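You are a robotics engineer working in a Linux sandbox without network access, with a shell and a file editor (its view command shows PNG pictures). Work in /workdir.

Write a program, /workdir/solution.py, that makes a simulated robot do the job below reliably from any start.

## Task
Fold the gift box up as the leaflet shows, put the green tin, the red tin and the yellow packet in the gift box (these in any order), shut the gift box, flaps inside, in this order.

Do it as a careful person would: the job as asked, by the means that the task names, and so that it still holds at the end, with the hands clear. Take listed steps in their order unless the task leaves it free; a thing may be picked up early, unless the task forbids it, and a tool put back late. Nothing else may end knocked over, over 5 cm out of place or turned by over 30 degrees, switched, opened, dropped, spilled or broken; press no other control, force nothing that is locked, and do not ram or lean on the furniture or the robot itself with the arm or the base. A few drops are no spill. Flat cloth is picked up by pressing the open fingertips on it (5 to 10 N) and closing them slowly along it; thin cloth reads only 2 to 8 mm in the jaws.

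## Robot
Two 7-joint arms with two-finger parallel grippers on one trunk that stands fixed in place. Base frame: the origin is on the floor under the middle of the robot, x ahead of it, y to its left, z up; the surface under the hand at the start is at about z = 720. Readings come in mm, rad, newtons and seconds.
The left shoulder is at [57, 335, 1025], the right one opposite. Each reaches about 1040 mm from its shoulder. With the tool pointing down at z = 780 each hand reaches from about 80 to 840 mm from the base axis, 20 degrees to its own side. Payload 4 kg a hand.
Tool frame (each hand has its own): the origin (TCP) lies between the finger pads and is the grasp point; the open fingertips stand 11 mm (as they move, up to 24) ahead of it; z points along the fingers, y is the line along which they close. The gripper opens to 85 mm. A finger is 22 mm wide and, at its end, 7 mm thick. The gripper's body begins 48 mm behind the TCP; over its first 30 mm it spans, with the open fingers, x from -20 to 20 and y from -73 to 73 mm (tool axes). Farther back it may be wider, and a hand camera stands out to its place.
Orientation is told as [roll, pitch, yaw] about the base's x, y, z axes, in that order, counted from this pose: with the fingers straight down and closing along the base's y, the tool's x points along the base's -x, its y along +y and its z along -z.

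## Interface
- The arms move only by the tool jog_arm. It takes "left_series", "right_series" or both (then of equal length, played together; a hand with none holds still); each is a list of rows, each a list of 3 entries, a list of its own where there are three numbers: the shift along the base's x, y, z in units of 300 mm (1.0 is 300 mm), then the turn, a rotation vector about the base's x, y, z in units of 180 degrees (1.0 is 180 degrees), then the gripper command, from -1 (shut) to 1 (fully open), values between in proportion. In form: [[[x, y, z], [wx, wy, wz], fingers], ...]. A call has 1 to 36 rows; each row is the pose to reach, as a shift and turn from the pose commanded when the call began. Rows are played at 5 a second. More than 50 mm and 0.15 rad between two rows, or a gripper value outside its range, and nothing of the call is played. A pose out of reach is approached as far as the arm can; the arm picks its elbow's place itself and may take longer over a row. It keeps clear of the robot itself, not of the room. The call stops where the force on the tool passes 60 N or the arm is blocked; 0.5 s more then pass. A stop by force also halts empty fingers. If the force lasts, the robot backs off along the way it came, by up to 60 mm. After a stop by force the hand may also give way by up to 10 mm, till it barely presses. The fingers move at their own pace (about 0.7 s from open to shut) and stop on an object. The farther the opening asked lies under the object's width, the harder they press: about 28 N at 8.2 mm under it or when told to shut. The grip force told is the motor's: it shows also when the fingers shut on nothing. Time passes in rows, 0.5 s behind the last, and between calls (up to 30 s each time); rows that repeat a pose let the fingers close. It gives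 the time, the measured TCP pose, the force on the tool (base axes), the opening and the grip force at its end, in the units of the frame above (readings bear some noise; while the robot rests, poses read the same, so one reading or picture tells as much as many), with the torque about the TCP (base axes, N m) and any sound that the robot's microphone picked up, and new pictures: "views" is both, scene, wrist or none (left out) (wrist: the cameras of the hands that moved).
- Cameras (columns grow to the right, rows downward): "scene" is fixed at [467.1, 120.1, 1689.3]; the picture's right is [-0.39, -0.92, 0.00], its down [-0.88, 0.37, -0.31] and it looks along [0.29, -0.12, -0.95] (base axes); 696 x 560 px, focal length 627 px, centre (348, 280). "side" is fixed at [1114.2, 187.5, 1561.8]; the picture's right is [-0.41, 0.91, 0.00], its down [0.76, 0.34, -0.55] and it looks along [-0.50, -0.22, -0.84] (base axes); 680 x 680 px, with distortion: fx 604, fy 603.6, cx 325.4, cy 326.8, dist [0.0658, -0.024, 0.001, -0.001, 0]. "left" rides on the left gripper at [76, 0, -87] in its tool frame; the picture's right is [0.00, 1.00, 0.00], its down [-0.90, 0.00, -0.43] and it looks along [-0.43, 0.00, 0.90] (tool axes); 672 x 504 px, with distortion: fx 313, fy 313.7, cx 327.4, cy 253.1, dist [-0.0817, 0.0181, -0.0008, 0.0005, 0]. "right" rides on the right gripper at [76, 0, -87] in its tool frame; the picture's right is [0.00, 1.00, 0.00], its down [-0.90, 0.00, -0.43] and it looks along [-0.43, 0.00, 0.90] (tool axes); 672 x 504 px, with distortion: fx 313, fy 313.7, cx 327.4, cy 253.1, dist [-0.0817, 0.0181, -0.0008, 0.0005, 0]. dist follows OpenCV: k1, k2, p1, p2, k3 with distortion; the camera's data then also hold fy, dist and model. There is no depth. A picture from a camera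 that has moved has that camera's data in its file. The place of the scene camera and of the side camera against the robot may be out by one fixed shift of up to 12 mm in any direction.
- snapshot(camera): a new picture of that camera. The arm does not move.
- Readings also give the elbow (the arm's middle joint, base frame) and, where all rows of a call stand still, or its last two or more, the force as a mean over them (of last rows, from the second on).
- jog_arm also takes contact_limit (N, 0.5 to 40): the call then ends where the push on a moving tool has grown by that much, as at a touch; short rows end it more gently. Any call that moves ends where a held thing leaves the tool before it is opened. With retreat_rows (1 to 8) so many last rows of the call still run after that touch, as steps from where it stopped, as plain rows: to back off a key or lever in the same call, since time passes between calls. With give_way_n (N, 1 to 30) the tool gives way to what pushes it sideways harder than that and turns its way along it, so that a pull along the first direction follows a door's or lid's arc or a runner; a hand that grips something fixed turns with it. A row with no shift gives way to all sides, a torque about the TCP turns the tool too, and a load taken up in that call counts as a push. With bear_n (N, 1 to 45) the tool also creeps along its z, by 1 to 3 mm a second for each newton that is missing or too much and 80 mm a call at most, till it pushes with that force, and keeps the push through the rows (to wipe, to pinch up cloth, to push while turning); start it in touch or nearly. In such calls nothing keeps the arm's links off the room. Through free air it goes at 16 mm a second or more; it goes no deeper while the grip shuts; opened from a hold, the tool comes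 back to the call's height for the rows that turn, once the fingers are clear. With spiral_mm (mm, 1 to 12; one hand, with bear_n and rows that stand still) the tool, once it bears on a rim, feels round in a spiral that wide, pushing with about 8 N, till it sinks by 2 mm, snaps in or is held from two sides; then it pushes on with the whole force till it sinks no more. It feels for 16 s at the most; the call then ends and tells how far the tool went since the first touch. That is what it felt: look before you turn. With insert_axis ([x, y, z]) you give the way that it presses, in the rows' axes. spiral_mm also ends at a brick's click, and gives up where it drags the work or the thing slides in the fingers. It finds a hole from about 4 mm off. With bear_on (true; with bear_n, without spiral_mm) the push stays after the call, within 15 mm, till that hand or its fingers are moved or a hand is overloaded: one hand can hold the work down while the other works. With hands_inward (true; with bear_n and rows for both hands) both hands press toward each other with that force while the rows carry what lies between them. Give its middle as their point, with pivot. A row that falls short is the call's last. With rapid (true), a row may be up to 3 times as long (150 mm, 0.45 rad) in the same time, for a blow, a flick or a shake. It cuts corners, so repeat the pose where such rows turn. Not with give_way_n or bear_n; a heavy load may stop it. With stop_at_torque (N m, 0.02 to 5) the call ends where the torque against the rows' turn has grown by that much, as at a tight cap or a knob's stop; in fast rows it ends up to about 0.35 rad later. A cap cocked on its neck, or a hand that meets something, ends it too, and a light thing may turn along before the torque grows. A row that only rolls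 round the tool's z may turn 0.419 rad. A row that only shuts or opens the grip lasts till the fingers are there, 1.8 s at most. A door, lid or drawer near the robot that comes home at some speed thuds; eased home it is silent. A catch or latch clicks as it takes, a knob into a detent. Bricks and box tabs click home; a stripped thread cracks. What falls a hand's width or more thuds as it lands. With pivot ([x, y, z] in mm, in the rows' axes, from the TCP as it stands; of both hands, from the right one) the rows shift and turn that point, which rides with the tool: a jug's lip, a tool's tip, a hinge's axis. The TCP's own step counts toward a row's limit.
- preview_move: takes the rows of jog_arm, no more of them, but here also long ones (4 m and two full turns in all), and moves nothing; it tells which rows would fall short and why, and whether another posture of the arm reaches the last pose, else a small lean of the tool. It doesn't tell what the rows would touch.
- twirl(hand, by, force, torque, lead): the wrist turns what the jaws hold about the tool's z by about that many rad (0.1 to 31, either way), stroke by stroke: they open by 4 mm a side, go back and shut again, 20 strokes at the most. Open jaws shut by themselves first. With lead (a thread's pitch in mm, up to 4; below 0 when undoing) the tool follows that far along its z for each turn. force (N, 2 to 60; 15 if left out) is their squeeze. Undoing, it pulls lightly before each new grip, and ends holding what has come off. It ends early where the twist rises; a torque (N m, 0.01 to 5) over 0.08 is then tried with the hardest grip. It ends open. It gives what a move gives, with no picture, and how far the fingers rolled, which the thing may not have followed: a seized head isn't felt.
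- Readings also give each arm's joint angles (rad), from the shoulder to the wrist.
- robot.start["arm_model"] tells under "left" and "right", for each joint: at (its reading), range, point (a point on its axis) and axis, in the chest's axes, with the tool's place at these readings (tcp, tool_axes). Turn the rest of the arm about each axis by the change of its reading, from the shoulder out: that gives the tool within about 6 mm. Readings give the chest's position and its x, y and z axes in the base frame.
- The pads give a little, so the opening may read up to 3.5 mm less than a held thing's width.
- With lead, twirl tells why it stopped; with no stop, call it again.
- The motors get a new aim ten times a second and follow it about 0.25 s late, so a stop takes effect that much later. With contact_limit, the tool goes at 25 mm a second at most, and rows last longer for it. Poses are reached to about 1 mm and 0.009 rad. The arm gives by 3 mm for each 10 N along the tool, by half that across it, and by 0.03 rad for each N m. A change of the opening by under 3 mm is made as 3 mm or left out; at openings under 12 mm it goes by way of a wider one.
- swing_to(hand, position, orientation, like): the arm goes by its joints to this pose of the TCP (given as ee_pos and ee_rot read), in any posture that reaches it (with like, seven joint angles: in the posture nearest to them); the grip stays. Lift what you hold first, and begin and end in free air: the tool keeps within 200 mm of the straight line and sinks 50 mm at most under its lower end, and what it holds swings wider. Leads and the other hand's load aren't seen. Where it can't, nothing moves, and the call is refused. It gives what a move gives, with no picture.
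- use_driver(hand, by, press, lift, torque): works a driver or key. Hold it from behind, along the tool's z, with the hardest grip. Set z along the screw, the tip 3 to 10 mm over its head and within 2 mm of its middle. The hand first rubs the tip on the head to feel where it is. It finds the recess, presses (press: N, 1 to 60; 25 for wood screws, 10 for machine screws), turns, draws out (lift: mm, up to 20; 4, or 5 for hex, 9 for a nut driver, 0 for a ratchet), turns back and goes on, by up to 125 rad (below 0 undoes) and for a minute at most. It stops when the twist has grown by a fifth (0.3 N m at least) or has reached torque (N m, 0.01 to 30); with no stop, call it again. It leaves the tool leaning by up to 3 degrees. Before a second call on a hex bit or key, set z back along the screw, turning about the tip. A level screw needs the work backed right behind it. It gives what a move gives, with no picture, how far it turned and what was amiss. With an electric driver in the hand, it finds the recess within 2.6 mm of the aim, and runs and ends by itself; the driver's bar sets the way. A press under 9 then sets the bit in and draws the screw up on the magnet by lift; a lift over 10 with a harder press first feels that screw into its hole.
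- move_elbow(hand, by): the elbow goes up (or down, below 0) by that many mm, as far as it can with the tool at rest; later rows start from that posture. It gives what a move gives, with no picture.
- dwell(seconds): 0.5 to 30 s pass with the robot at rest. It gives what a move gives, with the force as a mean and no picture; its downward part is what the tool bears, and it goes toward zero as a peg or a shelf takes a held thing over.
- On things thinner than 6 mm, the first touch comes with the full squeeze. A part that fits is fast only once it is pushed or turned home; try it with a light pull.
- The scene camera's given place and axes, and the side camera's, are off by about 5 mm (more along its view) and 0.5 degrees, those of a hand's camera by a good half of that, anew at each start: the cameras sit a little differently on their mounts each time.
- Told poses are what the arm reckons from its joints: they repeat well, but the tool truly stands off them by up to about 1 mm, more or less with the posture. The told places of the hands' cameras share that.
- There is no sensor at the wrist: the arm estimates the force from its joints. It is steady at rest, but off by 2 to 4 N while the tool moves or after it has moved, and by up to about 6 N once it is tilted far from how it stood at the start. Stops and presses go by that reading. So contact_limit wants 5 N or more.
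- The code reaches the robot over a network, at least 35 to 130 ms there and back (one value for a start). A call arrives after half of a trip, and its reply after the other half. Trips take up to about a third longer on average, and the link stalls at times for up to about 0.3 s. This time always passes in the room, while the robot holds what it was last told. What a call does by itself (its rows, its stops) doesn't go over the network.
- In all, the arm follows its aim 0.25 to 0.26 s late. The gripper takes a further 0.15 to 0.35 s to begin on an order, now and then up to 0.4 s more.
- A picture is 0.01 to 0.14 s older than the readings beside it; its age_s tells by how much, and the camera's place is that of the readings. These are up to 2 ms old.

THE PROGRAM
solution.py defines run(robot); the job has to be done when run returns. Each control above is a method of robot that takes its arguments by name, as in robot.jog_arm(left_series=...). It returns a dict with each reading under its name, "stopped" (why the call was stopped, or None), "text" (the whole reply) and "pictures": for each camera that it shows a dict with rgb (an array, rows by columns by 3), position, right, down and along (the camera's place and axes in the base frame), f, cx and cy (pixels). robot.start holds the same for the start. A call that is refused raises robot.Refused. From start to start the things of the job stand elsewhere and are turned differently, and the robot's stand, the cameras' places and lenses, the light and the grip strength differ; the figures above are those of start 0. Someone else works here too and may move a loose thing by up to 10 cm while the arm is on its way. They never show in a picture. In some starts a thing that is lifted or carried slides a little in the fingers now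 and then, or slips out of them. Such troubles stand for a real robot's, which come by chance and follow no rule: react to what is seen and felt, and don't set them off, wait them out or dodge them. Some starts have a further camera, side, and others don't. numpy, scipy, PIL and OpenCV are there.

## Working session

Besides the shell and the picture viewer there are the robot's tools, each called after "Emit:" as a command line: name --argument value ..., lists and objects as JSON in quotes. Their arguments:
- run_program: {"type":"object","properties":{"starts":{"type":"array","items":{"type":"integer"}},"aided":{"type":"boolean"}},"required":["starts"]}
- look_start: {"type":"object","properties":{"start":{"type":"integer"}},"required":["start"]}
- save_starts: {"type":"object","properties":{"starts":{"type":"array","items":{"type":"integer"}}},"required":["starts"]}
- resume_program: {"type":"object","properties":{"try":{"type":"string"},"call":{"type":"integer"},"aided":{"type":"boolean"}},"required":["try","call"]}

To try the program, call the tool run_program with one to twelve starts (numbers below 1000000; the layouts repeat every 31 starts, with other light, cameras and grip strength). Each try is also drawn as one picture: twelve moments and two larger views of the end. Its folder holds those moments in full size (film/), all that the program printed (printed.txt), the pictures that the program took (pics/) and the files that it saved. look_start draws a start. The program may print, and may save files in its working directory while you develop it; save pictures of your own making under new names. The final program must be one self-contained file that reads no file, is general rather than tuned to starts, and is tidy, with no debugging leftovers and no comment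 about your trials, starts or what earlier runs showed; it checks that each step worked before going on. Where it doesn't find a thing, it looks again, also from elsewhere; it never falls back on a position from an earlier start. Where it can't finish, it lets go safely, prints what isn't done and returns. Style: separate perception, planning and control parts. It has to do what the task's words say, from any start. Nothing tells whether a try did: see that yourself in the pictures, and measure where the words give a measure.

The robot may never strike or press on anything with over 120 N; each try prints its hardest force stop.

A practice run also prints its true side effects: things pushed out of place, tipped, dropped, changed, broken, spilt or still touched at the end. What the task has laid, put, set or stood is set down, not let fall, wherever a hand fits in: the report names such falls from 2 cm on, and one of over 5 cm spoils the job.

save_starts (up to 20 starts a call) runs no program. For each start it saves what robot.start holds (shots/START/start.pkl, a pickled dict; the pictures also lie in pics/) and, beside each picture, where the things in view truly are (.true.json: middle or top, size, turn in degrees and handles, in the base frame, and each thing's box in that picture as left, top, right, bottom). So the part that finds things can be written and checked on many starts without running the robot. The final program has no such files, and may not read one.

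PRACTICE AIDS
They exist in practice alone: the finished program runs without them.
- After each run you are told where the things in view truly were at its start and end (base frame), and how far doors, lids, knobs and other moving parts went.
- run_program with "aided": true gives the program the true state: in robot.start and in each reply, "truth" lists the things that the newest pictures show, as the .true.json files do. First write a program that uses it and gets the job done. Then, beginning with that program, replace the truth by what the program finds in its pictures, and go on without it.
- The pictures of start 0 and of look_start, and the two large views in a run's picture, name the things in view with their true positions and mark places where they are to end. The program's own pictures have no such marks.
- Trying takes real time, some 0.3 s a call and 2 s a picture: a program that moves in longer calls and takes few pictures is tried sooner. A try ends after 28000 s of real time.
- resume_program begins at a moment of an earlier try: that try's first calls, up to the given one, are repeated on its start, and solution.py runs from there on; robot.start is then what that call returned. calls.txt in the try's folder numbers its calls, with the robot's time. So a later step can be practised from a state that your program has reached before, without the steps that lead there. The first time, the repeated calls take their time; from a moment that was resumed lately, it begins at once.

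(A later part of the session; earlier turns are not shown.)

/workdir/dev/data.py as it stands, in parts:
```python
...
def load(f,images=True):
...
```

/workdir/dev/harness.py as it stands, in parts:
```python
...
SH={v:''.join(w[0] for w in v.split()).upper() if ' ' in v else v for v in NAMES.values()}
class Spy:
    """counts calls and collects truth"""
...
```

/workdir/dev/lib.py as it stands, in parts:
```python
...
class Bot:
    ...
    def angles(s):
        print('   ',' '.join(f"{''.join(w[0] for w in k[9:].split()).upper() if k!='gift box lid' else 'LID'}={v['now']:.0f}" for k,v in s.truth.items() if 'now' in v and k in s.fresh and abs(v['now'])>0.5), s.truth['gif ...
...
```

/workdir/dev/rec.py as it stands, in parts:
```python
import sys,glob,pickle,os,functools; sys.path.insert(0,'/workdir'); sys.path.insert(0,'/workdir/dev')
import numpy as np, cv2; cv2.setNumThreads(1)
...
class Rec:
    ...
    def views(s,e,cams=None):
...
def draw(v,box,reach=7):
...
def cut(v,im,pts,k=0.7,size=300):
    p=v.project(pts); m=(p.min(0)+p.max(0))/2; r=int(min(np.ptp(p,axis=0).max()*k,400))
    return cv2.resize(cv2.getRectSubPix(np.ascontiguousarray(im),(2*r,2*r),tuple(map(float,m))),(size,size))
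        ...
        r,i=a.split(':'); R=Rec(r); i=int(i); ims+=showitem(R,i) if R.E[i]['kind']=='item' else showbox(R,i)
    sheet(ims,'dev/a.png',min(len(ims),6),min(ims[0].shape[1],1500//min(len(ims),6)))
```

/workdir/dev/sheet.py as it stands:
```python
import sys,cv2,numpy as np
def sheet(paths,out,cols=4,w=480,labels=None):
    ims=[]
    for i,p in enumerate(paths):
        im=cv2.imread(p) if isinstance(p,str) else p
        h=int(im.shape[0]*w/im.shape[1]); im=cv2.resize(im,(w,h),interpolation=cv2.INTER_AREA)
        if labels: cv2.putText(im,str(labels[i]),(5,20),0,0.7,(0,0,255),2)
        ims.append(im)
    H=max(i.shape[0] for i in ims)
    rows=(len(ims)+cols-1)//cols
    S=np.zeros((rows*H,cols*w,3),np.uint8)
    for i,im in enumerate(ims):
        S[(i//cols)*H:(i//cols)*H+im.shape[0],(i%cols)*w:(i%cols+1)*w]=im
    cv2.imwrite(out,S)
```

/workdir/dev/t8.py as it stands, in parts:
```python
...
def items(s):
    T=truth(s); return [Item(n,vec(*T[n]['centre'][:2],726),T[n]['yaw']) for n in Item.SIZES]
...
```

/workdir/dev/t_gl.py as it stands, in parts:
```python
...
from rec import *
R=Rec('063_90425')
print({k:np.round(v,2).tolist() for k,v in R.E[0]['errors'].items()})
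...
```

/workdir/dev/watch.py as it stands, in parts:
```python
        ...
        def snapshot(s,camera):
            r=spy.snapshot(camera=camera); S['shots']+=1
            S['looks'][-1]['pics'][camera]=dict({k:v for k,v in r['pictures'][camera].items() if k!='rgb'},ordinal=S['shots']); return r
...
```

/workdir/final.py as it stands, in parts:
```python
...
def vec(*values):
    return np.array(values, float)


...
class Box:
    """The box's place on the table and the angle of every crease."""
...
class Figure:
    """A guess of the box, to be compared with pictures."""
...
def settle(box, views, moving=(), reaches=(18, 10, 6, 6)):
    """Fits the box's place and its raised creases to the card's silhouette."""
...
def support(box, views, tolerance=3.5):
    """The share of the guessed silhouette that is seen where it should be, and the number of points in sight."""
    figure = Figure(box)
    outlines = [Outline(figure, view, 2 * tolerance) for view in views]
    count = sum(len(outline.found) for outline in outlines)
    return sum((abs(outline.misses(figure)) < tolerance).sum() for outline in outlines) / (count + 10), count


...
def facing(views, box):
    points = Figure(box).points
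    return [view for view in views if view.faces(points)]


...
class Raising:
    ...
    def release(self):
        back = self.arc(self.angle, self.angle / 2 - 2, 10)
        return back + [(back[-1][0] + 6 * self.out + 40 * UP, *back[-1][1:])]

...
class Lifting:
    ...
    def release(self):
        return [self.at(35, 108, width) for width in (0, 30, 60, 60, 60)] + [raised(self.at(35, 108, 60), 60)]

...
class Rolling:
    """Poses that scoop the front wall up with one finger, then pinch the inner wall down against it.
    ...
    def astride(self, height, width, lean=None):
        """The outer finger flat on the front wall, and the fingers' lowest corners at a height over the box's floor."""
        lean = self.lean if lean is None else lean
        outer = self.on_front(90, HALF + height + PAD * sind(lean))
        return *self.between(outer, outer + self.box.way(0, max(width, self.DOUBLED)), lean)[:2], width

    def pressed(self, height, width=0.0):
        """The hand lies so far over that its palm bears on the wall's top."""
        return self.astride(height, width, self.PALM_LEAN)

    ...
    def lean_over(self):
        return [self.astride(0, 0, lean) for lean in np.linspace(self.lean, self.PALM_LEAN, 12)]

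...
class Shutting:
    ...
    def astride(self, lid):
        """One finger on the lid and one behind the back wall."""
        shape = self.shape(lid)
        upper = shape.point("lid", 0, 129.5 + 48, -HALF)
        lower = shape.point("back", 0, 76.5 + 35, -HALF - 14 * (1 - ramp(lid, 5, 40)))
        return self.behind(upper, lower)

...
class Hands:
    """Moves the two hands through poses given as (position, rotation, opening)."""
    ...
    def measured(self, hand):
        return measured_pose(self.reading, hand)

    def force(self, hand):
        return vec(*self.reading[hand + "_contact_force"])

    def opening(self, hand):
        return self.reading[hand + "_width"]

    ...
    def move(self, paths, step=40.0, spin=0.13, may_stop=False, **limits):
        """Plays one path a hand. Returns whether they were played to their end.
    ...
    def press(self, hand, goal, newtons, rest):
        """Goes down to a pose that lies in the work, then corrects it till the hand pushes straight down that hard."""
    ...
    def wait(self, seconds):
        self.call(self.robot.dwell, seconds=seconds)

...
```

```bash
cd /workdir && export OMP_NUM_THREADS=1 && cat > dev/t_gl2.py <<'E'
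import sys; sys.path[:0]=['/workdir','/workdir/dev']
from rec import *
R=Rec('063_90425'); e=R.E[59]
b=Box(*e['before']); V=facing(R.views(e),b)
print('known',{SH[k]:round(v) for k,v in b.angles.items() if k!='base'})
print('unsettled',support(b,V),[(v.name,np.round(support(b,[v]),2).tolist()) for v in V])
for r in ((18,),(18,10),(18,10,6),(18,10,6,6),(10,6,6),(6,6)):
    s=settle(b,V,(),r); print(r,np.round([s.x-b.x,s.y-b.y,s.yaw-b.yaw],1),np.round(support(s,V),3),{SH[k]:round(v-b.angles[k]) for k,v in s.angles.items() if k!='base' and abs(v-b.angles[k])>2})
s=settle(b,V); P=Figure(b).points
ims=[cut(v,im,P,.6,500) for v in V if v.name!='right' for im in (v.raw[...,::-1],draw(v,b),draw(v,s))]
sheet(ims,'dev/a.png',3,500)
E
python dev/t_gl2.py
```

```text
known {'NS': 90, 'NBE': 82, 'front': 87, 'top': 87, 'inner': 90, 'back': 38, 'lid': 0, 'flap': 79, 'NW': 91, 'NFE': 85, 'FS': 90, 'FBE': 91, 'FW': 94, 'FFE': 88}
unsettled (np.float64(0.8210526315789474), 465) [('scene', [0.59, 167.0]), ('right', [0.0, 0.0]), ('side', [0.93, 298.0])]
(18,) [  0.3 -15.7  -0.2] [  0.8 473. ] {'front': -15, 'back': 5, 'FW': 8}
(18, 10) [  0.4 -19.1  -0.2] [  0.9 469. ] {'front': -18, 'back': 6, 'FW': 8}
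(18, 10, 6) [  0.3 -22.   -0.2] [  0.9 470. ] {'front': -4, 'back': 7, 'FW': 8}
(18, 10, 6, 6) [  0.2 -23.1  -0.1] [  0.8 469. ] {'back': 8, 'FW': 8}
(10, 6, 6) [ 0.1 -0.9 -0. ] [  0.9 462. ] {'FW': 6}
(6, 6) [ 0.1 -0.8 -0. ] [  0.9 460. ] {'FW': 6}
```

View /workdir/dev/a.png

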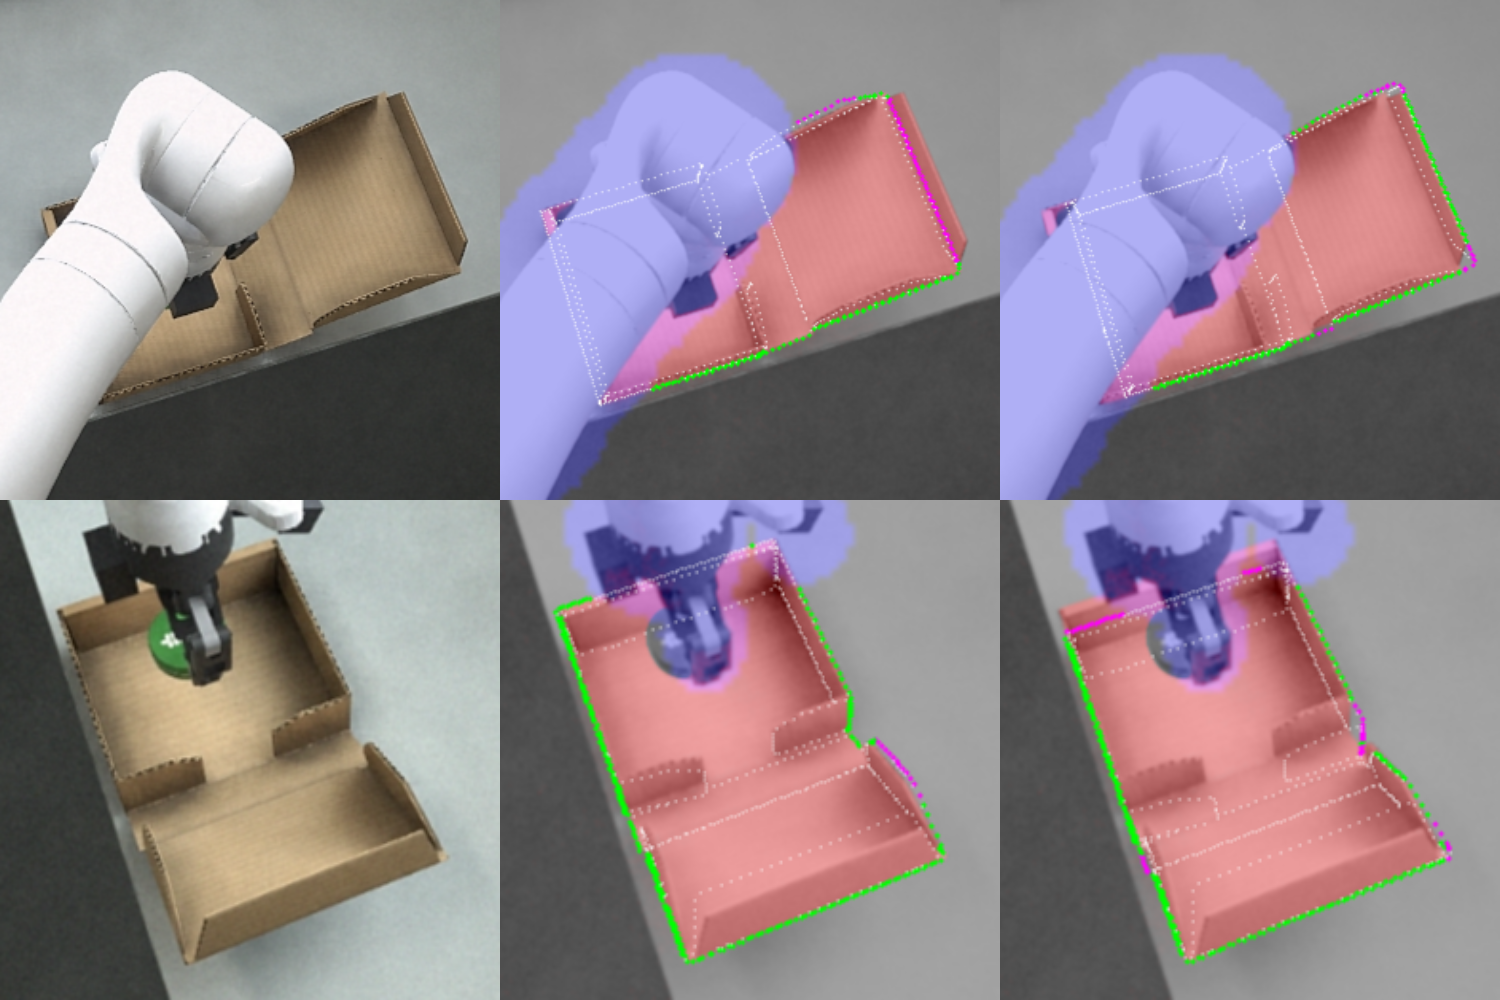

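```bash
cd /workdir && export OMP_NUM_THREADS=1 && ls -d runs/*/record.pkl | sed 's/runs.//;s/.record.pkl//' | tr '\n' ' '; echo; for d in runs/056_* runs/060_* runs/063_* runs/059_*; do echo -n "$d: "; grep -E "heard|READ.*lock" $d/log.txt | sed 's/# //;s/READ.*True.*front=/ front=/' | tr '\n' ' '; echo; done; python - <<'E'
import sys,glob,pickle; sys.path[:0]=['/workdir','/workdir/dev']
for f in sorted(glob.glob('runs/*/record.pkl')):
    E=pickle.load(open(f,'rb'))['events']
    r=[e for e in E if e['kind']=='read' and ('flap' in e['what'] or 'raise the lid' in e['what'] or 'packet' in e['what'])]
    print(f[5:-11],[round(e['after'][3]['flap']) for e in r],end='; ')
E
```

```text
055_start12 055_start13 055_start14 055_start15 055_start16 055_start17 056_start18 056_start19 056_start20 056_start21 056_start23 056_start24 056_start25 056_start27 056_start29 056_start30 059_start124 059_start125 059_start132 059_start136 059_start140 059_start141 060_start259783 060_start29774 060_start364503 060_start538731 060_start633053 060_start662636 060_start701661 060_start751884 060_start753800 060_start808052 060_start853941 060_start855113 063_start90425 
runs/056_start18: [259] heard: click, click  front=89 top=180 
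runs/056_start19: [265] heard: click, click  front=89 top=180 
runs/056_start20: [290] heard: click, click  front=88 top=178 
runs/056_start21: [260] heard: click, click  front=89 top=180 
runs/056_start23: [262] heard: click, click  front=91 top=180 
runs/056_start24: [373] heard: click, click  front=90 top=178 
runs/056_start25: [261] heard: click, click  front=89 top=178 
runs/056_start27: [289] heard: click, click  front=90 top=180 
runs/056_start29: [266] heard: click, click  front=90 top=180 
runs/056_start30: [260] heard: click, click  front=88 top=179 
runs/060_start259783: [312] heard: click, click  front=90 top=180 
runs/060_start29774: [280] heard: click, click  front=87 top=179 
runs/060_start364503: [316] heard: click, click  front=90 top=180 
runs/060_start538731: [283] heard: click, click  front=88 top=180 
runs/060_start633053: [310] heard: click, click  front=89 top=180 
runs/060_start662636: [278] heard: click, click  front=89 top=179 
runs/060_start701661: [283] heard: click, click  front=89 top=179 
runs/060_start751884: [315] heard: click, click  front=90 top=177 
runs/060_start753800: [277] heard: click, click  front=89 top=179 
runs/060_start808052: [281] heard: click, click  front=88 top=177 
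runs/060_start853941: [282] heard: click, click  front=90 top=180 
runs/060_start855113: [282] heard: click, click  front=87 top=180 
runs/063_start90425: [315] heard: click, click  front=87/90 top=179/179 
runs/059_start124: [343] heard: click, click  front=90/90 top=180/179 
runs/059_start125: [342] heard: click, click  front=89/90 top=179/179 
runs/059_start132: [299] heard: click, click  front=90/90 top=180/179 
runs/059_start136: [279] heard: click, click  front=89/90 top=176/179 
runs/059_start140: [281] heard: click, click  front=89/90 top=177/179 
runs/059_start141: [279] heard: click, click  front=90/90 top=180/179 
055_start12 [56, 65, 57, 57, 56, 56, 56, 56, 56, 56, 56, 56, 57, 56, 55, 56, 56]; 055_start13 [59, 58, 58, 58, 58]; 055_start14 [60, 59, 57]; 055_start15 [57, 59, 59]; 055_start16 [55, 58, 57, 57, 57, 57, 57, 57, 57, 57, 57]; 055_start17 [56, 58, 58]; 056_start18 [54, 61, 56]; 056_start19 [57, 62, 57, 57]; 056_start20 [63, 61, 61]; 056_start21 [55, 61, 59]; 056_start23 [57, 56, 56]; 056_start24 [57, 60, 60]; 056_start25 [56, 59, 59]; 056_start27 [57, 58, 58, 59]; 056_start29 [54, 63, 57, 57]; 056_start30 [61, 61, 61]; 059_start124 [56, 58, 58, 58]; 059_start125 [52, 57, 56]; 059_start132 [59, 57, 57]; 059_start136 [57, 60, 56]; 059_start140 [57, 60, 55, 55]; 059_start141 [54, 65, 59]; 060_start259783 [57, 61, 60]; 060_start29774 [60, 58, 58]; 060_start364503 [56, 60, 60]; 060_start538731 [56, 57, 56]; 060_start633053 [56, 58, 58]; 060_start662636 [58, 59, 59, 59]; 060_start701661 [61, 57, 57, 57, 57]; 060_start751884 [56, 60, 61, 60]; 060_start753800 [55, 57, 57]; 060_start808052 [56, 59, 60]; 060_start853941 [57, 61, 62]; 060_start855113 [60, 59, 54]; 063_start90425 [59, 79]; 
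```

```bash
cd /workdir && awk '/TRY lock/{f=1} f{print} /READ.*lock/{f=0}' runs/063_start90425/log.txt | cut -c1-200; cat > solution.py <<'E'
def run(robot):
    r=robot.start
    print({k:v for k,v in r.items() if k not in('pictures','truth','text','arm_model') and 'joint' not in k and 'chest' not in k and 'elbow' not in k})
    print([l for l in r['text'].split('\n') if 'heard' in l])
    t={}
    for c in ('scene','side','left','right'):
        for x in robot.snapshot(camera=c).get('truth',[]): t[x['name']]=x
    print({k:v.get('now') for k,v in t.items() if 'wall' in k or 'front ear' in k})
E
```

```text
# TRY lock the front wall 1 [295]
[296] t=659.9 swing_to left | l p=380.4,360.5,979.5 F=-1.2,0.5,-0.9 w=84.8/0 | r p=573.0,-426.8,978.7 F=0.0,1.3,0.9 w=85.2/0 
[297] t=661.8 jog_arm Rx6 | l p=380.4,360.2,979.5 F=-1.3,0.1,-0.2 w=84.8/0 | r p=579.9,-273.8,909.6 F=1.0,0.4,1.5 w=0.0/19 
# GLANCE e30 True 579,-227,179 err -0.2,-1.2,-0.3
[302] t=664.1 jog_arm Rx5 | l p=380.5,360.2,979.5 F=-1.5,-0.3,-0.9 w=84.8/0 | r p=579.7,-273.9,819.1 F=1.7,-0.1,0.9 w=0.0/20 
[303] t=668.0 jog_arm Rx7 | l p=380.5,360.2,979.5 F=-1.2,-0.2,-1.0 w=84.8/0 | r p=579.6,-273.9,758.1 F=1.8,1.2,0.9 w=0.0/20 
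[304] t=669.4 jog_arm Rx4 | l p=379.9,360.4,979.6 F=-1.3,-0.2,-1.2 w=84.8/0 | r p=580.2,-274.4,747.0 F=-5.4,-0.5,24.1 w=0.0/19 
[305] t=670.5 jog_arm Rx2 | l p=380.0,360.6,979.7 F=-1.4,-0.1,-1.0 w=84.8/0 | r p=579.9,-274.5,746.8 F=-2.0,0.5,33.0 w=0.0/20 
[306] t=675.6 jog_arm Lx22 | l p=594.2,-77.1,908.7 F=-4.4,-3.1,-0.5 w=84.8/0 | r p=580.0,-274.5,746.8 F=-1.7,0.7,32.8 w=0.0/20 
# GLANCE e31 True 579,-227,179 err -1.2,-1.2,-0.3
[310] t=677.6 jog_arm Lx4 | l p=594.2,-77.6,864.0 F=-4.9,-3.6,-0.4 w=84.8/0 | r p=580.0,-274.5,746.8 F=-1.8,0.6,33.1 w=0.0/20 
[311] t=681.0 jog_arm Lx7 | l p=594.7,-77.6,794.6 F=-4.8,-0.2,-0.9 w=84.8/0 | r p=580.1,-274.5,746.7 F=-2.0,0.4,33.5 w=0.0/19 
[312] t=688.9 jog_arm Lx36 | l p=582.1,-167.5,775.4 F=-4.0,2.8,5.6 w=39.2/4 | r p=580.2,-274.6,746.7 F=-1.4,0.4,32.9 w=0.0/19 
[313] t=693.2 jog_arm Lx16 | l p=580.9,-155.0,751.6 F=-0.2,-3.5,2.2 w=15.6/18 | r p=580.3,-274.5,746.7 F=-1.2,0.8,32.9 w=0.0/20 
[314] t=694.9 jog_arm Lx3 | l p=580.7,-152.3,751.7 F=1.1,0.1,-6.4 w=9.2/27 | r p=580.3,-274.4,746.7 F=-1.0,0.9,33.0 w=0.0/19 
[315] t=698.0 jog_arm Lx12 | l p=578.5,-151.7,751.8 F=6.1,-1.2,-0.9 w=9.6/26 | r p=580.2,-273.7,746.9 F=-1.3,1.6,33.1 w=0.0/20 
# [315] heard: click, click
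[316] t=699.0 jog_arm Lx2 | l p=578.6,-151.7,751.8 F=1.8,4.5,19.9 w=9.6/27 | r p=580.1,-273.7,746.9 F=-1.3,1.3,33.4 w=0.0/19 
[317] t=700.0 jog_arm Lx2 | l p=579.0,-151.8,752.1 F=-6.0,5.1,32.2 w=9.6/27 | r p=580.0,-273.8,746.9 F=-0.1,1.7,30.8 w=0.0/20 
[318] t=701.0 jog_arm Lx1 | l p=579.5,-151.8,752.3 F=-2.7,0.6,31.6 w=9.6/27 | r p=580.0,-273.9,746.9 F=-0.5,1.6,31.9 w=0.0/20 
[319] t=702.8 jog_arm Lx6 | l p=573.1,-164.2,821.9 F=-2.9,-1.9,-3.6 w=30.4/0 | r p=579.7,-274.2,746.9 F=-1.6,-0.3,32.5 w=0.0/20 
[320] t=704.0 jog_arm Lx3 | l p=573.9,-163.4,910.7 F=-1.7,-2.5,-3.5 w=30.4/0 | r p=579.8,-274.2,746.9 F=-1.6,-0.4,32.7 w=0.0/19 
[321] t=707.8 jog_arm Lx15 | l p=379.0,360.1,979.6 F=-0.5,-0.5,-2.6 w=30.4/0 | r p=579.8,-274.2,746.9 F=-1.6,-0.6,32.8 w=0.0/19 
[322] t=709.4 jog_arm Rx4 | l p=380.1,360.0,979.9 F=-1.7,-1.6,-0.8 w=30.4/0 | r p=580.0,-274.5,817.3 F=1.4,0.2,1.1 w=0.0/20 
[323] t=711.3 jog_arm Rx3 | l p=380.1,360.0,979.9 F=-2.1,-2.5,-0.5 w=30.4/0 | r p=579.8,-275.1,909.2 F=2.2,-0.2,1.0 w=0.0/20 
[324] t=713.3 jog_arm Rx6 | l p=380.1,359.9,979.9 F=-3.3,-1.6,-0.8 w=30.4/0 | r p=573.7,-428.1,979.7 F=-0.8,-0.3,0.3 w=85.2/0 
[325] t=720.5 swing_to left | l p=559.1,-77.6,980.6 F=0.6,-0.9,-2.5 w=30.4/0 | r p=573.8,-427.6,979.5 F=0.0,0.4,0.8 w=85.2/0 
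[326] t=722.1 jog_arm Lx1 Rx1 | l p=558.8,-78.3,980.3 F=0.3,-0.5,-0.7 w=84.8/0 | r p=573.8,-427.6,979.5 F=0.0,0.4,0.8 w=85.2/0 
# READ e32 [330] lock the front wall True 578,-227,180 err -0.2,-1.3,-0.1 front=87/90 top=179/179
```

Emit:
resume_program --try "062_start90425" --call 315 --aided true

```text
start 90425: the program ran to its end; ended at 685 s after 4 calls; force stops 0; side effects: gift box is still touched; gift box front is still touched; gift box roll is still touched; gift box inner is still touched; picture: runs/064_start90425/film.png
truly, at the start (base frame, mm): gift box middle [653.0, -85.0, 721.0], turned 177.0 degrees; green tin middle [717.0, 206.0, 735.0], turned 81.0 degrees; gift box inside top [653.0, -87.0, 723.0], turned 177.0 degrees; red tin middle [811.0, 191.0, 735.0], turned 81.0 degrees; yellow packet middle [909.0, 175.0, 735.0], turned 81.0 degrees; gift box right side middle [540.0, -80.0, 721.0], turned to -0.0 degrees (shut 90.0, open 0.0); gift box right back ear middle [535.0, -183.0, 721.0], turned to 0.0 degrees (shut 90.0, open 0.0); gift box back wall middle [648.0, -189.0, 721.0], turned to -0.0 degrees (shut 90.0, open 0.0); gift box right front ear middle [545.0, 22.0, 721.0], turned to -0.0 degrees (shut 90.0, open 0.0); gift box right lid wing middle [541.0, -285.0, 721.0], turned to 0.0 degrees (shut 90.0, open 0.0); gift box front wall middle [658.0, 18.0, 721.0], turned to -0.0 degrees (shut 90.0, open 0.0); gift box lid middle [643.0, -287.0, 721.0], turned to 0.0 degrees (shut 90.0, open 0.0); gift box wall top middle [659.0, 48.0, 721.0], turned to -0.0 degrees (shut 90.0, open 0.0); gift box left side middle [766.0, -91.0, 721.0], turned to -0.0 degrees (shut 90.0, open 0.0); gift box inner wall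 middle [660.0, 77.0, 721.0], turned to -0.0 degrees (shut 90.0, open 0.0); gift box left back ear middle [761.0, -193.0, 721.0], turned to 0.0 degrees (shut 90.0, open 0.0)
truly, at the end (base frame, mm): gift box middle [580.0, -224.0, 721.0], turned -179.0 degrees; green tin middle [717.0, 206.0, 735.0], turned 81.0 degrees; gift box inside top [580.0, -226.0, 723.0], turned -179.0 degrees; red tin middle [811.0, 191.0, 735.0], turned 81.0 degrees; yellow packet middle [909.0, 175.0, 735.0], turned 81.0 degrees; gift box inner wall middle [579.0, -154.0, 752.0], turned to 119.3 degrees (shut 90.0, open 0.0); gift box front wall middle [579.0, -148.0, 748.0], turned to 90.5 degrees (shut 90.0, open 0.0); gift box wall top middle [579.0, -151.0, 776.0], turned to 60.2 degrees (shut 90.0, open 0.0); gift box left front ear middle [637.0, -150.0, 749.0], turned to 90.0 degrees (shut 90.0, open 0.0); gift box back wall middle [581.0, -327.0, 721.0], turned to 0.3 degrees (shut 90.0, open 0.0); gift box left back ear middle [638.0, -297.0, 749.0], turned to 88.5 degrees (shut 90.0, open 0.0); gift box right back ear middle [523.0, -298.0, 748.0], turned to 89.1 degrees (shut 90.0, open 0.0); gift box left side middle [667.0, -223.0, 748.0], turned to 88.7 degrees (shut 90.0, open 0.0); gift box right side middle [493.0, -225.0, 748.0], turned to 89.3 degrees (shut 90.0, open 0.0); gift box lid middle [582.0, -425.0, 722.0], turned to -0.2 degrees (shut 90.0, open 0.0); gift box left lid wing middle [684.0, -428.0, 722.0], turned to 0.0 degrees (shut 90.0, open 0.0)
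truly, parts that move: gift box right side turns from 90 (shut) to 0 (open) degrees: -0 at the start, -0 to 149.1 on the way, 89.3 at the end; gift box right back ear turns from 90 (shut) to 0 (open) degrees: 0 at the start, -37.8 to 150.2 on the way, 89.1 at the end; gift box back wall turns from 90 (shut) to 0 (open) degrees: -0 at the start, -0.6 to 0.5 on the way, 0.3 at the end; gift box right front ear turns from 90 (shut) to 0 (open) degrees: -0 at the start, -37.9 to 150.5 on the way, 90 at the end; gift box right lid wing turns from 90 (shut) to 0 (open) degrees: 0 at the start, 0 to 0 on the way, 0 at the end; gift box front wall turns from 90 (shut) to 0 (open) degrees: -0 at the start, -0 to 90.6 on the way, 90.5 at the end; gift box lid turns from 90 (shut) to 0 (open) degrees: 0 at the start, -0.2 to 0.1 on the way, -0.2 at the end; gift box wall top turns from 90 (shut) to 0 (open) degrees: -0 at the start, -0 to 60.2 on the way, 60.2 at the end
{'stopped': None, 'time_s': 684.2, 'left_ee_pos': [578.6, -150.8, 753.9], 'left_ee_rot': [0.004, 0.829, -3.133], 'left_contact_force': [7.7, -0.1, -0.3], 'left_moment': [0.52, 1.85, 0.33], 'left_width': 9.2, 'left_grasp_force': 26.4, 'right_ee_pos': [581.7, -272.7, 746.9], 'right_ee_rot': [-0.429, -0.318, 2.697], 'right_contact_force': [-2.7, -0.1, 33.9], 'right_moment': [0.07, 0.14, 0.14], 'right_width': 0.0, 'right_grasp_force': 22.2}
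[]
{'gift box inner wall': 119.3, 'gift box front wall': 90.5, 'gift box wall top': 60.2, 'gift box right front ear': 90.0, 'gift box left front ear': 90.0, 'gift box back wall': 0.3}
```

Emit:
resume_program --try "062_start90425" --call 318 --aided true

```text
start 90425: the program ran to its end; ended at 688 s after 4 calls; force stops 0; side effects: gift box is still touched; gift box front is still touched; gift box roll is still touched; gift box inner is still touched; picture: runs/065_start90425/film.png
truly, at the start (base frame, mm): gift box middle [653.0, -85.0, 721.0], turned 177.0 degrees; green tin middle [717.0, 206.0, 735.0], turned 81.0 degrees; gift box inside top [653.0, -87.0, 723.0], turned 177.0 degrees; red tin middle [811.0, 191.0, 735.0], turned 81.0 degrees; yellow packet middle [909.0, 175.0, 735.0], turned 81.0 degrees; gift box right side middle [540.0, -80.0, 721.0], turned to -0.0 degrees (shut 90.0, open 0.0); gift box right back ear middle [535.0, -183.0, 721.0], turned to 0.0 degrees (shut 90.0, open 0.0); gift box back wall middle [648.0, -189.0, 721.0], turned to -0.0 degrees (shut 90.0, open 0.0); gift box right front ear middle [545.0, 22.0, 721.0], turned to -0.0 degrees (shut 90.0, open 0.0); gift box right lid wing middle [541.0, -285.0, 721.0], turned to 0.0 degrees (shut 90.0, open 0.0); gift box front wall middle [658.0, 18.0, 721.0], turned to -0.0 degrees (shut 90.0, open 0.0); gift box lid middle [643.0, -287.0, 721.0], turned to 0.0 degrees (shut 90.0, open 0.0); gift box wall top middle [659.0, 48.0, 721.0], turned to -0.0 degrees (shut 90.0, open 0.0); gift box left side middle [766.0, -91.0, 721.0], turned to -0.0 degrees (shut 90.0, open 0.0); gift box inner wall middle [660.0, 77.0, 721.0], turned to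 -0.0 degrees (shut 90.0, open 0.0); gift box left back ear middle [761.0, -193.0, 721.0], turned to 0.0 degrees (shut 90.0, open 0.0)
truly, at the end (base frame, mm): gift box middle [580.0, -224.0, 721.0], turned -180.0 degrees; green tin middle [717.0, 206.0, 735.0], turned 81.0 degrees; gift box inside top [580.0, -226.0, 723.0], turned -180.0 degrees; red tin middle [811.0, 191.0, 735.0], turned 81.0 degrees; yellow packet middle [909.0, 175.0, 735.0], turned 81.0 degrees; gift box inner wall middle [579.0, -154.0, 749.0], turned to 96.9 degrees (shut 90.0, open 0.0); gift box front wall middle [579.0, -147.0, 748.0], turned to 89.6 degrees (shut 90.0, open 0.0); gift box wall top middle [579.0, -151.0, 775.0], turned to 83.6 degrees (shut 90.0, open 0.0); gift box left front ear middle [637.0, -150.0, 749.0], turned to 89.6 degrees (shut 90.0, open 0.0); gift box back wall middle [580.0, -328.0, 721.0], turned to 0.2 degrees (shut 90.0, open 0.0); gift box left back ear middle [638.0, -298.0, 748.0], turned to 88.5 degrees (shut 90.0, open 0.0); gift box right back ear middle [523.0, -298.0, 748.0], turned to 89.1 degrees (shut 90.0, open 0.0); gift box left side middle [667.0, -224.0, 748.0], turned to 88.9 degrees (shut 90.0, open 0.0); gift box right side middle [493.0, -225.0, 748.0], turned to 89.4 degrees (shut 90.0, open 0.0); gift box lid middle [581.0, -426.0, 722.0], turned to -0.2 degrees (shut 90.0, open 0.0); gift box left lid wing middle [683.0, -428.0, 722.0], turned to 0.0 degrees (shut 90.0, open 0.0)
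truly, parts that move: gift box right side turns from 90 (shut) to 0 (open) degrees: -0 at the start, -0 to 89.4 on the way, 89.4 at the end; gift box right back ear turns from 90 (shut) to 0 (open) degrees: 0 at the start, 0 to 89.1 on the way, 89.1 at the end; gift box back wall turns from 90 (shut) to 0 (open) degrees: -0 at the start, -0 to 0.3 on the way, 0.2 at the end; gift box right front ear turns from 90 (shut) to 0 (open) degrees: -0 at the start, -0 to 90 on the way, 89.6 at the end; gift box right lid wing turns from 90 (shut) to 0 (open) degrees: 0 at the start, 0 to 0 on the way, 0 at the end; gift box front wall turns from 90 (shut) to 0 (open) degrees: -0 at the start, -0 to 90.5 on the way, 89.6 at the end; gift box lid turns from 90 (shut) to 0 (open) degrees: 0 at the start, -0.2 to 0 on the way, -0.2 at the end; gift box wall top turns from 90 (shut) to 0 (open) degrees: -0 at the start, -0 to 83.6 on the way, 83.6 at the end
{'stopped': None, 'time_s': 687.2, 'left_ee_pos': [579.5, -150.8, 753.5], 'left_ee_rot': [0.014, 0.872, -3.124], 'left_contact_force': [-3.1, -0.2, 32.5], 'left_moment': [0.96, 2.37, 1.85], 'left_width': 9.6, 'left_grasp_force': 26.6, 'right_ee_pos': [581.5, -272.9, 746.9], 'right_ee_rot': [-0.429, -0.316, 2.695], 'right_contact_force': [-1.9, -0.5, 34.0], 'right_moment': [0.05, 0.16, 0.06], 'right_width': 0.0, 'right_grasp_force': 22.2, 'heard': 'click, click'}
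['heard: click, click']
{'gift box inner wall': 97.0, 'gift box front wall': 89.5, 'gift box wall top': 83.4, 'gift box left front ear': 89.6, 'gift box right front ear': 89.6, 'gift box back wall': 0.2}
```

```bash
cd /workdir && cat > solution.py <<'E'
import sys; sys.path[:0]=['/workdir','/workdir/dev']
from final import *
from harness import Spy
def run(robot):
    robot=Spy(robot); hands=Hands(robot); h='left'
    plan=Rolling(Box(580,-225,180.5,{'near side':90,'far side':90}),15)
    hands.aim[h]=plan.lean_over()[-1]
    def show(tag):
        t={}
        for c in ('scene','side'):
            for x in robot.snapshot(camera=c).get('truth',[]): t[x['name']]=x
        print(tag,{k[9:]:v.get('now') for k,v in t.items() if 'wall' in k and 'back' not in k},np.round(hands.measured(h)[0],1),np.round(hands.force(h)),hands.reading['left_moment'],hands.opening(h))
    rest=vec(-4.8,-0.2,-0.9)
    hands.press(h,plan.pressed(-12),32,rest); show('32')
    hands.press(h,hands.aim[h],42,rest); show('42')
    hands.wait(5); show('dwelt')
    hands.move({h:plan.release()[:4]}); hands.wait(15); show('released')
    hands.move({h:[plan.astride(14,30,a) for a in (40,30,15)]+[plan.astride(5,w) for w in (30,15,0,0,0,0)]},spin=0.08); show('regrip')
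    hands.move({h:plan.lean_over()},spin=0.08); show('leant')
    hands.press(h,plan.pressed(-12),32,rest); show('32')
    hands.move({h:plan.release()}); hands.wait(20); show('released')
E
```

```text
(no output)
```

Emit:
resume_program --try "062_start90425" --call 315 --aided true

```text
start 90425: the program ran to its end; ended at 748 s after 33 calls; force stops 0; side effects: gift box is still touched; picture: runs/066_start90425/film.png
truly, at the start (base frame, mm): gift box middle [653.0, -85.0, 721.0], turned 177.0 degrees; green tin middle [717.0, 206.0, 735.0], turned 81.0 degrees; gift box inside top [653.0, -87.0, 723.0], turned 177.0 degrees; red tin middle [811.0, 191.0, 735.0], turned 81.0 degrees; yellow packet middle [909.0, 175.0, 735.0], turned 81.0 degrees; gift box right side middle [540.0, -80.0, 721.0], turned to -0.0 degrees (shut 90.0, open 0.0); gift box right back ear middle [535.0, -183.0, 721.0], turned to 0.0 degrees (shut 90.0, open 0.0); gift box back wall middle [648.0, -189.0, 721.0], turned to -0.0 degrees (shut 90.0, open 0.0); gift box right front ear middle [545.0, 22.0, 721.0], turned to -0.0 degrees (shut 90.0, open 0.0); gift box right lid wing middle [541.0, -285.0, 721.0], turned to 0.0 degrees (shut 90.0, open 0.0); gift box front wall middle [658.0, 18.0, 721.0], turned to -0.0 degrees (shut 90.0, open 0.0); gift box lid middle [643.0, -287.0, 721.0], turned to 0.0 degrees (shut 90.0, open 0.0); gift box wall top middle [659.0, 48.0, 721.0], turned to -0.0 degrees (shut 90.0, open 0.0); gift box left side middle [766.0, -91.0, 721.0], turned to -0.0 degrees (shut 90.0, open 0.0); gift box inner wall middle [660.0, 77.0, 721.0], turned to -0.0 degrees (shut 90.0, open 0.0); gift box left back ear middle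 [761.0, -193.0, 721.0], turned to 0.0 degrees (shut 90.0, open 0.0)
truly, at the end (base frame, mm): gift box middle [579.0, -225.0, 721.0], turned -179.0 degrees; green tin middle [717.0, 206.0, 735.0], turned 81.0 degrees; gift box inside top [579.0, -226.0, 723.0], turned -179.0 degrees; red tin middle [811.0, 191.0, 735.0], turned 81.0 degrees; yellow packet middle [909.0, 175.0, 735.0], turned 81.0 degrees; gift box wall top middle [577.0, -151.0, 775.0], turned to 88.4 degrees (shut 90.0, open 0.0); gift box back wall middle [581.0, -328.0, 722.0], turned to 0.4 degrees (shut 90.0, open 0.0); gift box left back ear middle [638.0, -297.0, 748.0], turned to 88.4 degrees (shut 90.0, open 0.0); gift box right back ear middle [523.0, -300.0, 748.0], turned to 89.0 degrees (shut 90.0, open 0.0); gift box inner wall middle [578.0, -155.0, 749.0], turned to 90.8 degrees (shut 90.0, open 0.0); gift box front wall middle [577.0, -148.0, 748.0], turned to 89.5 degrees (shut 90.0, open 0.0); gift box right front ear middle [520.0, -152.0, 748.0], turned to 89.6 degrees (shut 90.0, open 0.0); gift box left front ear middle [635.0, -150.0, 748.0], turned to 89.6 degrees (shut 90.0, open 0.0); gift box left side middle [666.0, -223.0, 748.0], turned to 89.7 degrees (shut 90.0, open 0.0); gift box right side middle [492.0, -226.0, 748.0], turned to 89.7 degrees (shut 90.0, open 0.0); gift box lid middle [583.0, -426.0, 722.0], turned to -0.4 degrees (shut 90.0, open 0.0)
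truly, parts that move: gift box right side turns from 90 (shut) to 0 (open) degrees: -0 at the start, -0 to 89.8 on the way, 89.7 at the end; gift box right back ear turns from 90 (shut) to 0 (open) degrees: 0 at the start, 0 to 89.1 on the way, 89 at the end; gift box back wall turns from 90 (shut) to 0 (open) degrees: -0 at the start, -0 to 0.4 on the way, 0.4 at the end; gift box right front ear turns from 90 (shut) to 0 (open) degrees: -0 at the start, -0 to 90 on the way, 89.6 at the end; gift box right lid wing turns from 90 (shut) to 0 (open) degrees: 0 at the start, 0 to 0 on the way, 0 at the end; gift box front wall turns from 90 (shut) to 0 (open) degrees: -0 at the start, -0 to 90.5 on the way, 89.5 at the end; gift box lid turns from 90 (shut) to 0 (open) degrees: 0 at the start, -0.4 to 0 on the way, -0.4 at the end; gift box wall top turns from 90 (shut) to 0 (open) degrees: -0 at the start, -0 to 94.4 on the way, 88.4 at the end
32 {'inner wall': 99.7, 'front wall': 89.6, 'wall top': 80.7} [ 579.2 -150.9  753.8] [-3.  2. 33.] [1.08, 2.12, 2.12] 9.6
42 {'inner wall': 91.4, 'front wall': 89.5, 'wall top': 89.1} [ 579.8 -150.7  753.1] [-6.  3. 35.] [0.47, 2.25, 0.94] 9.6
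dwelt {'front wall': 89.5, 'inner wall': 86.1, 'wall top': 94.4} [ 580.3 -150.8  752.9] [-3. -1. 35.] [0.97, 2.23, 1.48] 9.6
released {'inner wall': 87.0, 'wall top': 92.2, 'front wall': 90.5} [ 573.6 -161.8  761.5] [-3.  1. -2.] [0.11, -0.6, -0.4] 30.8
regrip {'inner wall': 92.4, 'front wall': 89.5, 'wall top': 88.2} [ 585.3 -151.2  754.2] [-2. -1. -2.] [0.63, -0.93, 0.42] 9.6
leant {'inner wall': 92.4, 'front wall': 89.5, 'wall top': 88.1} [ 578.1 -150.9  751.1] [ 9.  1. -2.] [0.31, 1.98, 0.33] 9.6
32 {'front wall': 89.5, 'inner wall': 88.1, 'wall top': 92.5} [ 578.8 -151.   752.3] [-0. -5. 31.] [1.16, 2.58, 1.93] 9.6
released {'wall top': 88.4, 'inner wall': 90.8, 'front wall': 89.5} [ 574.5 -162.3  820.9] [-5. -3. -3.] [0.34, -0.97, 0.04] 30.4
```

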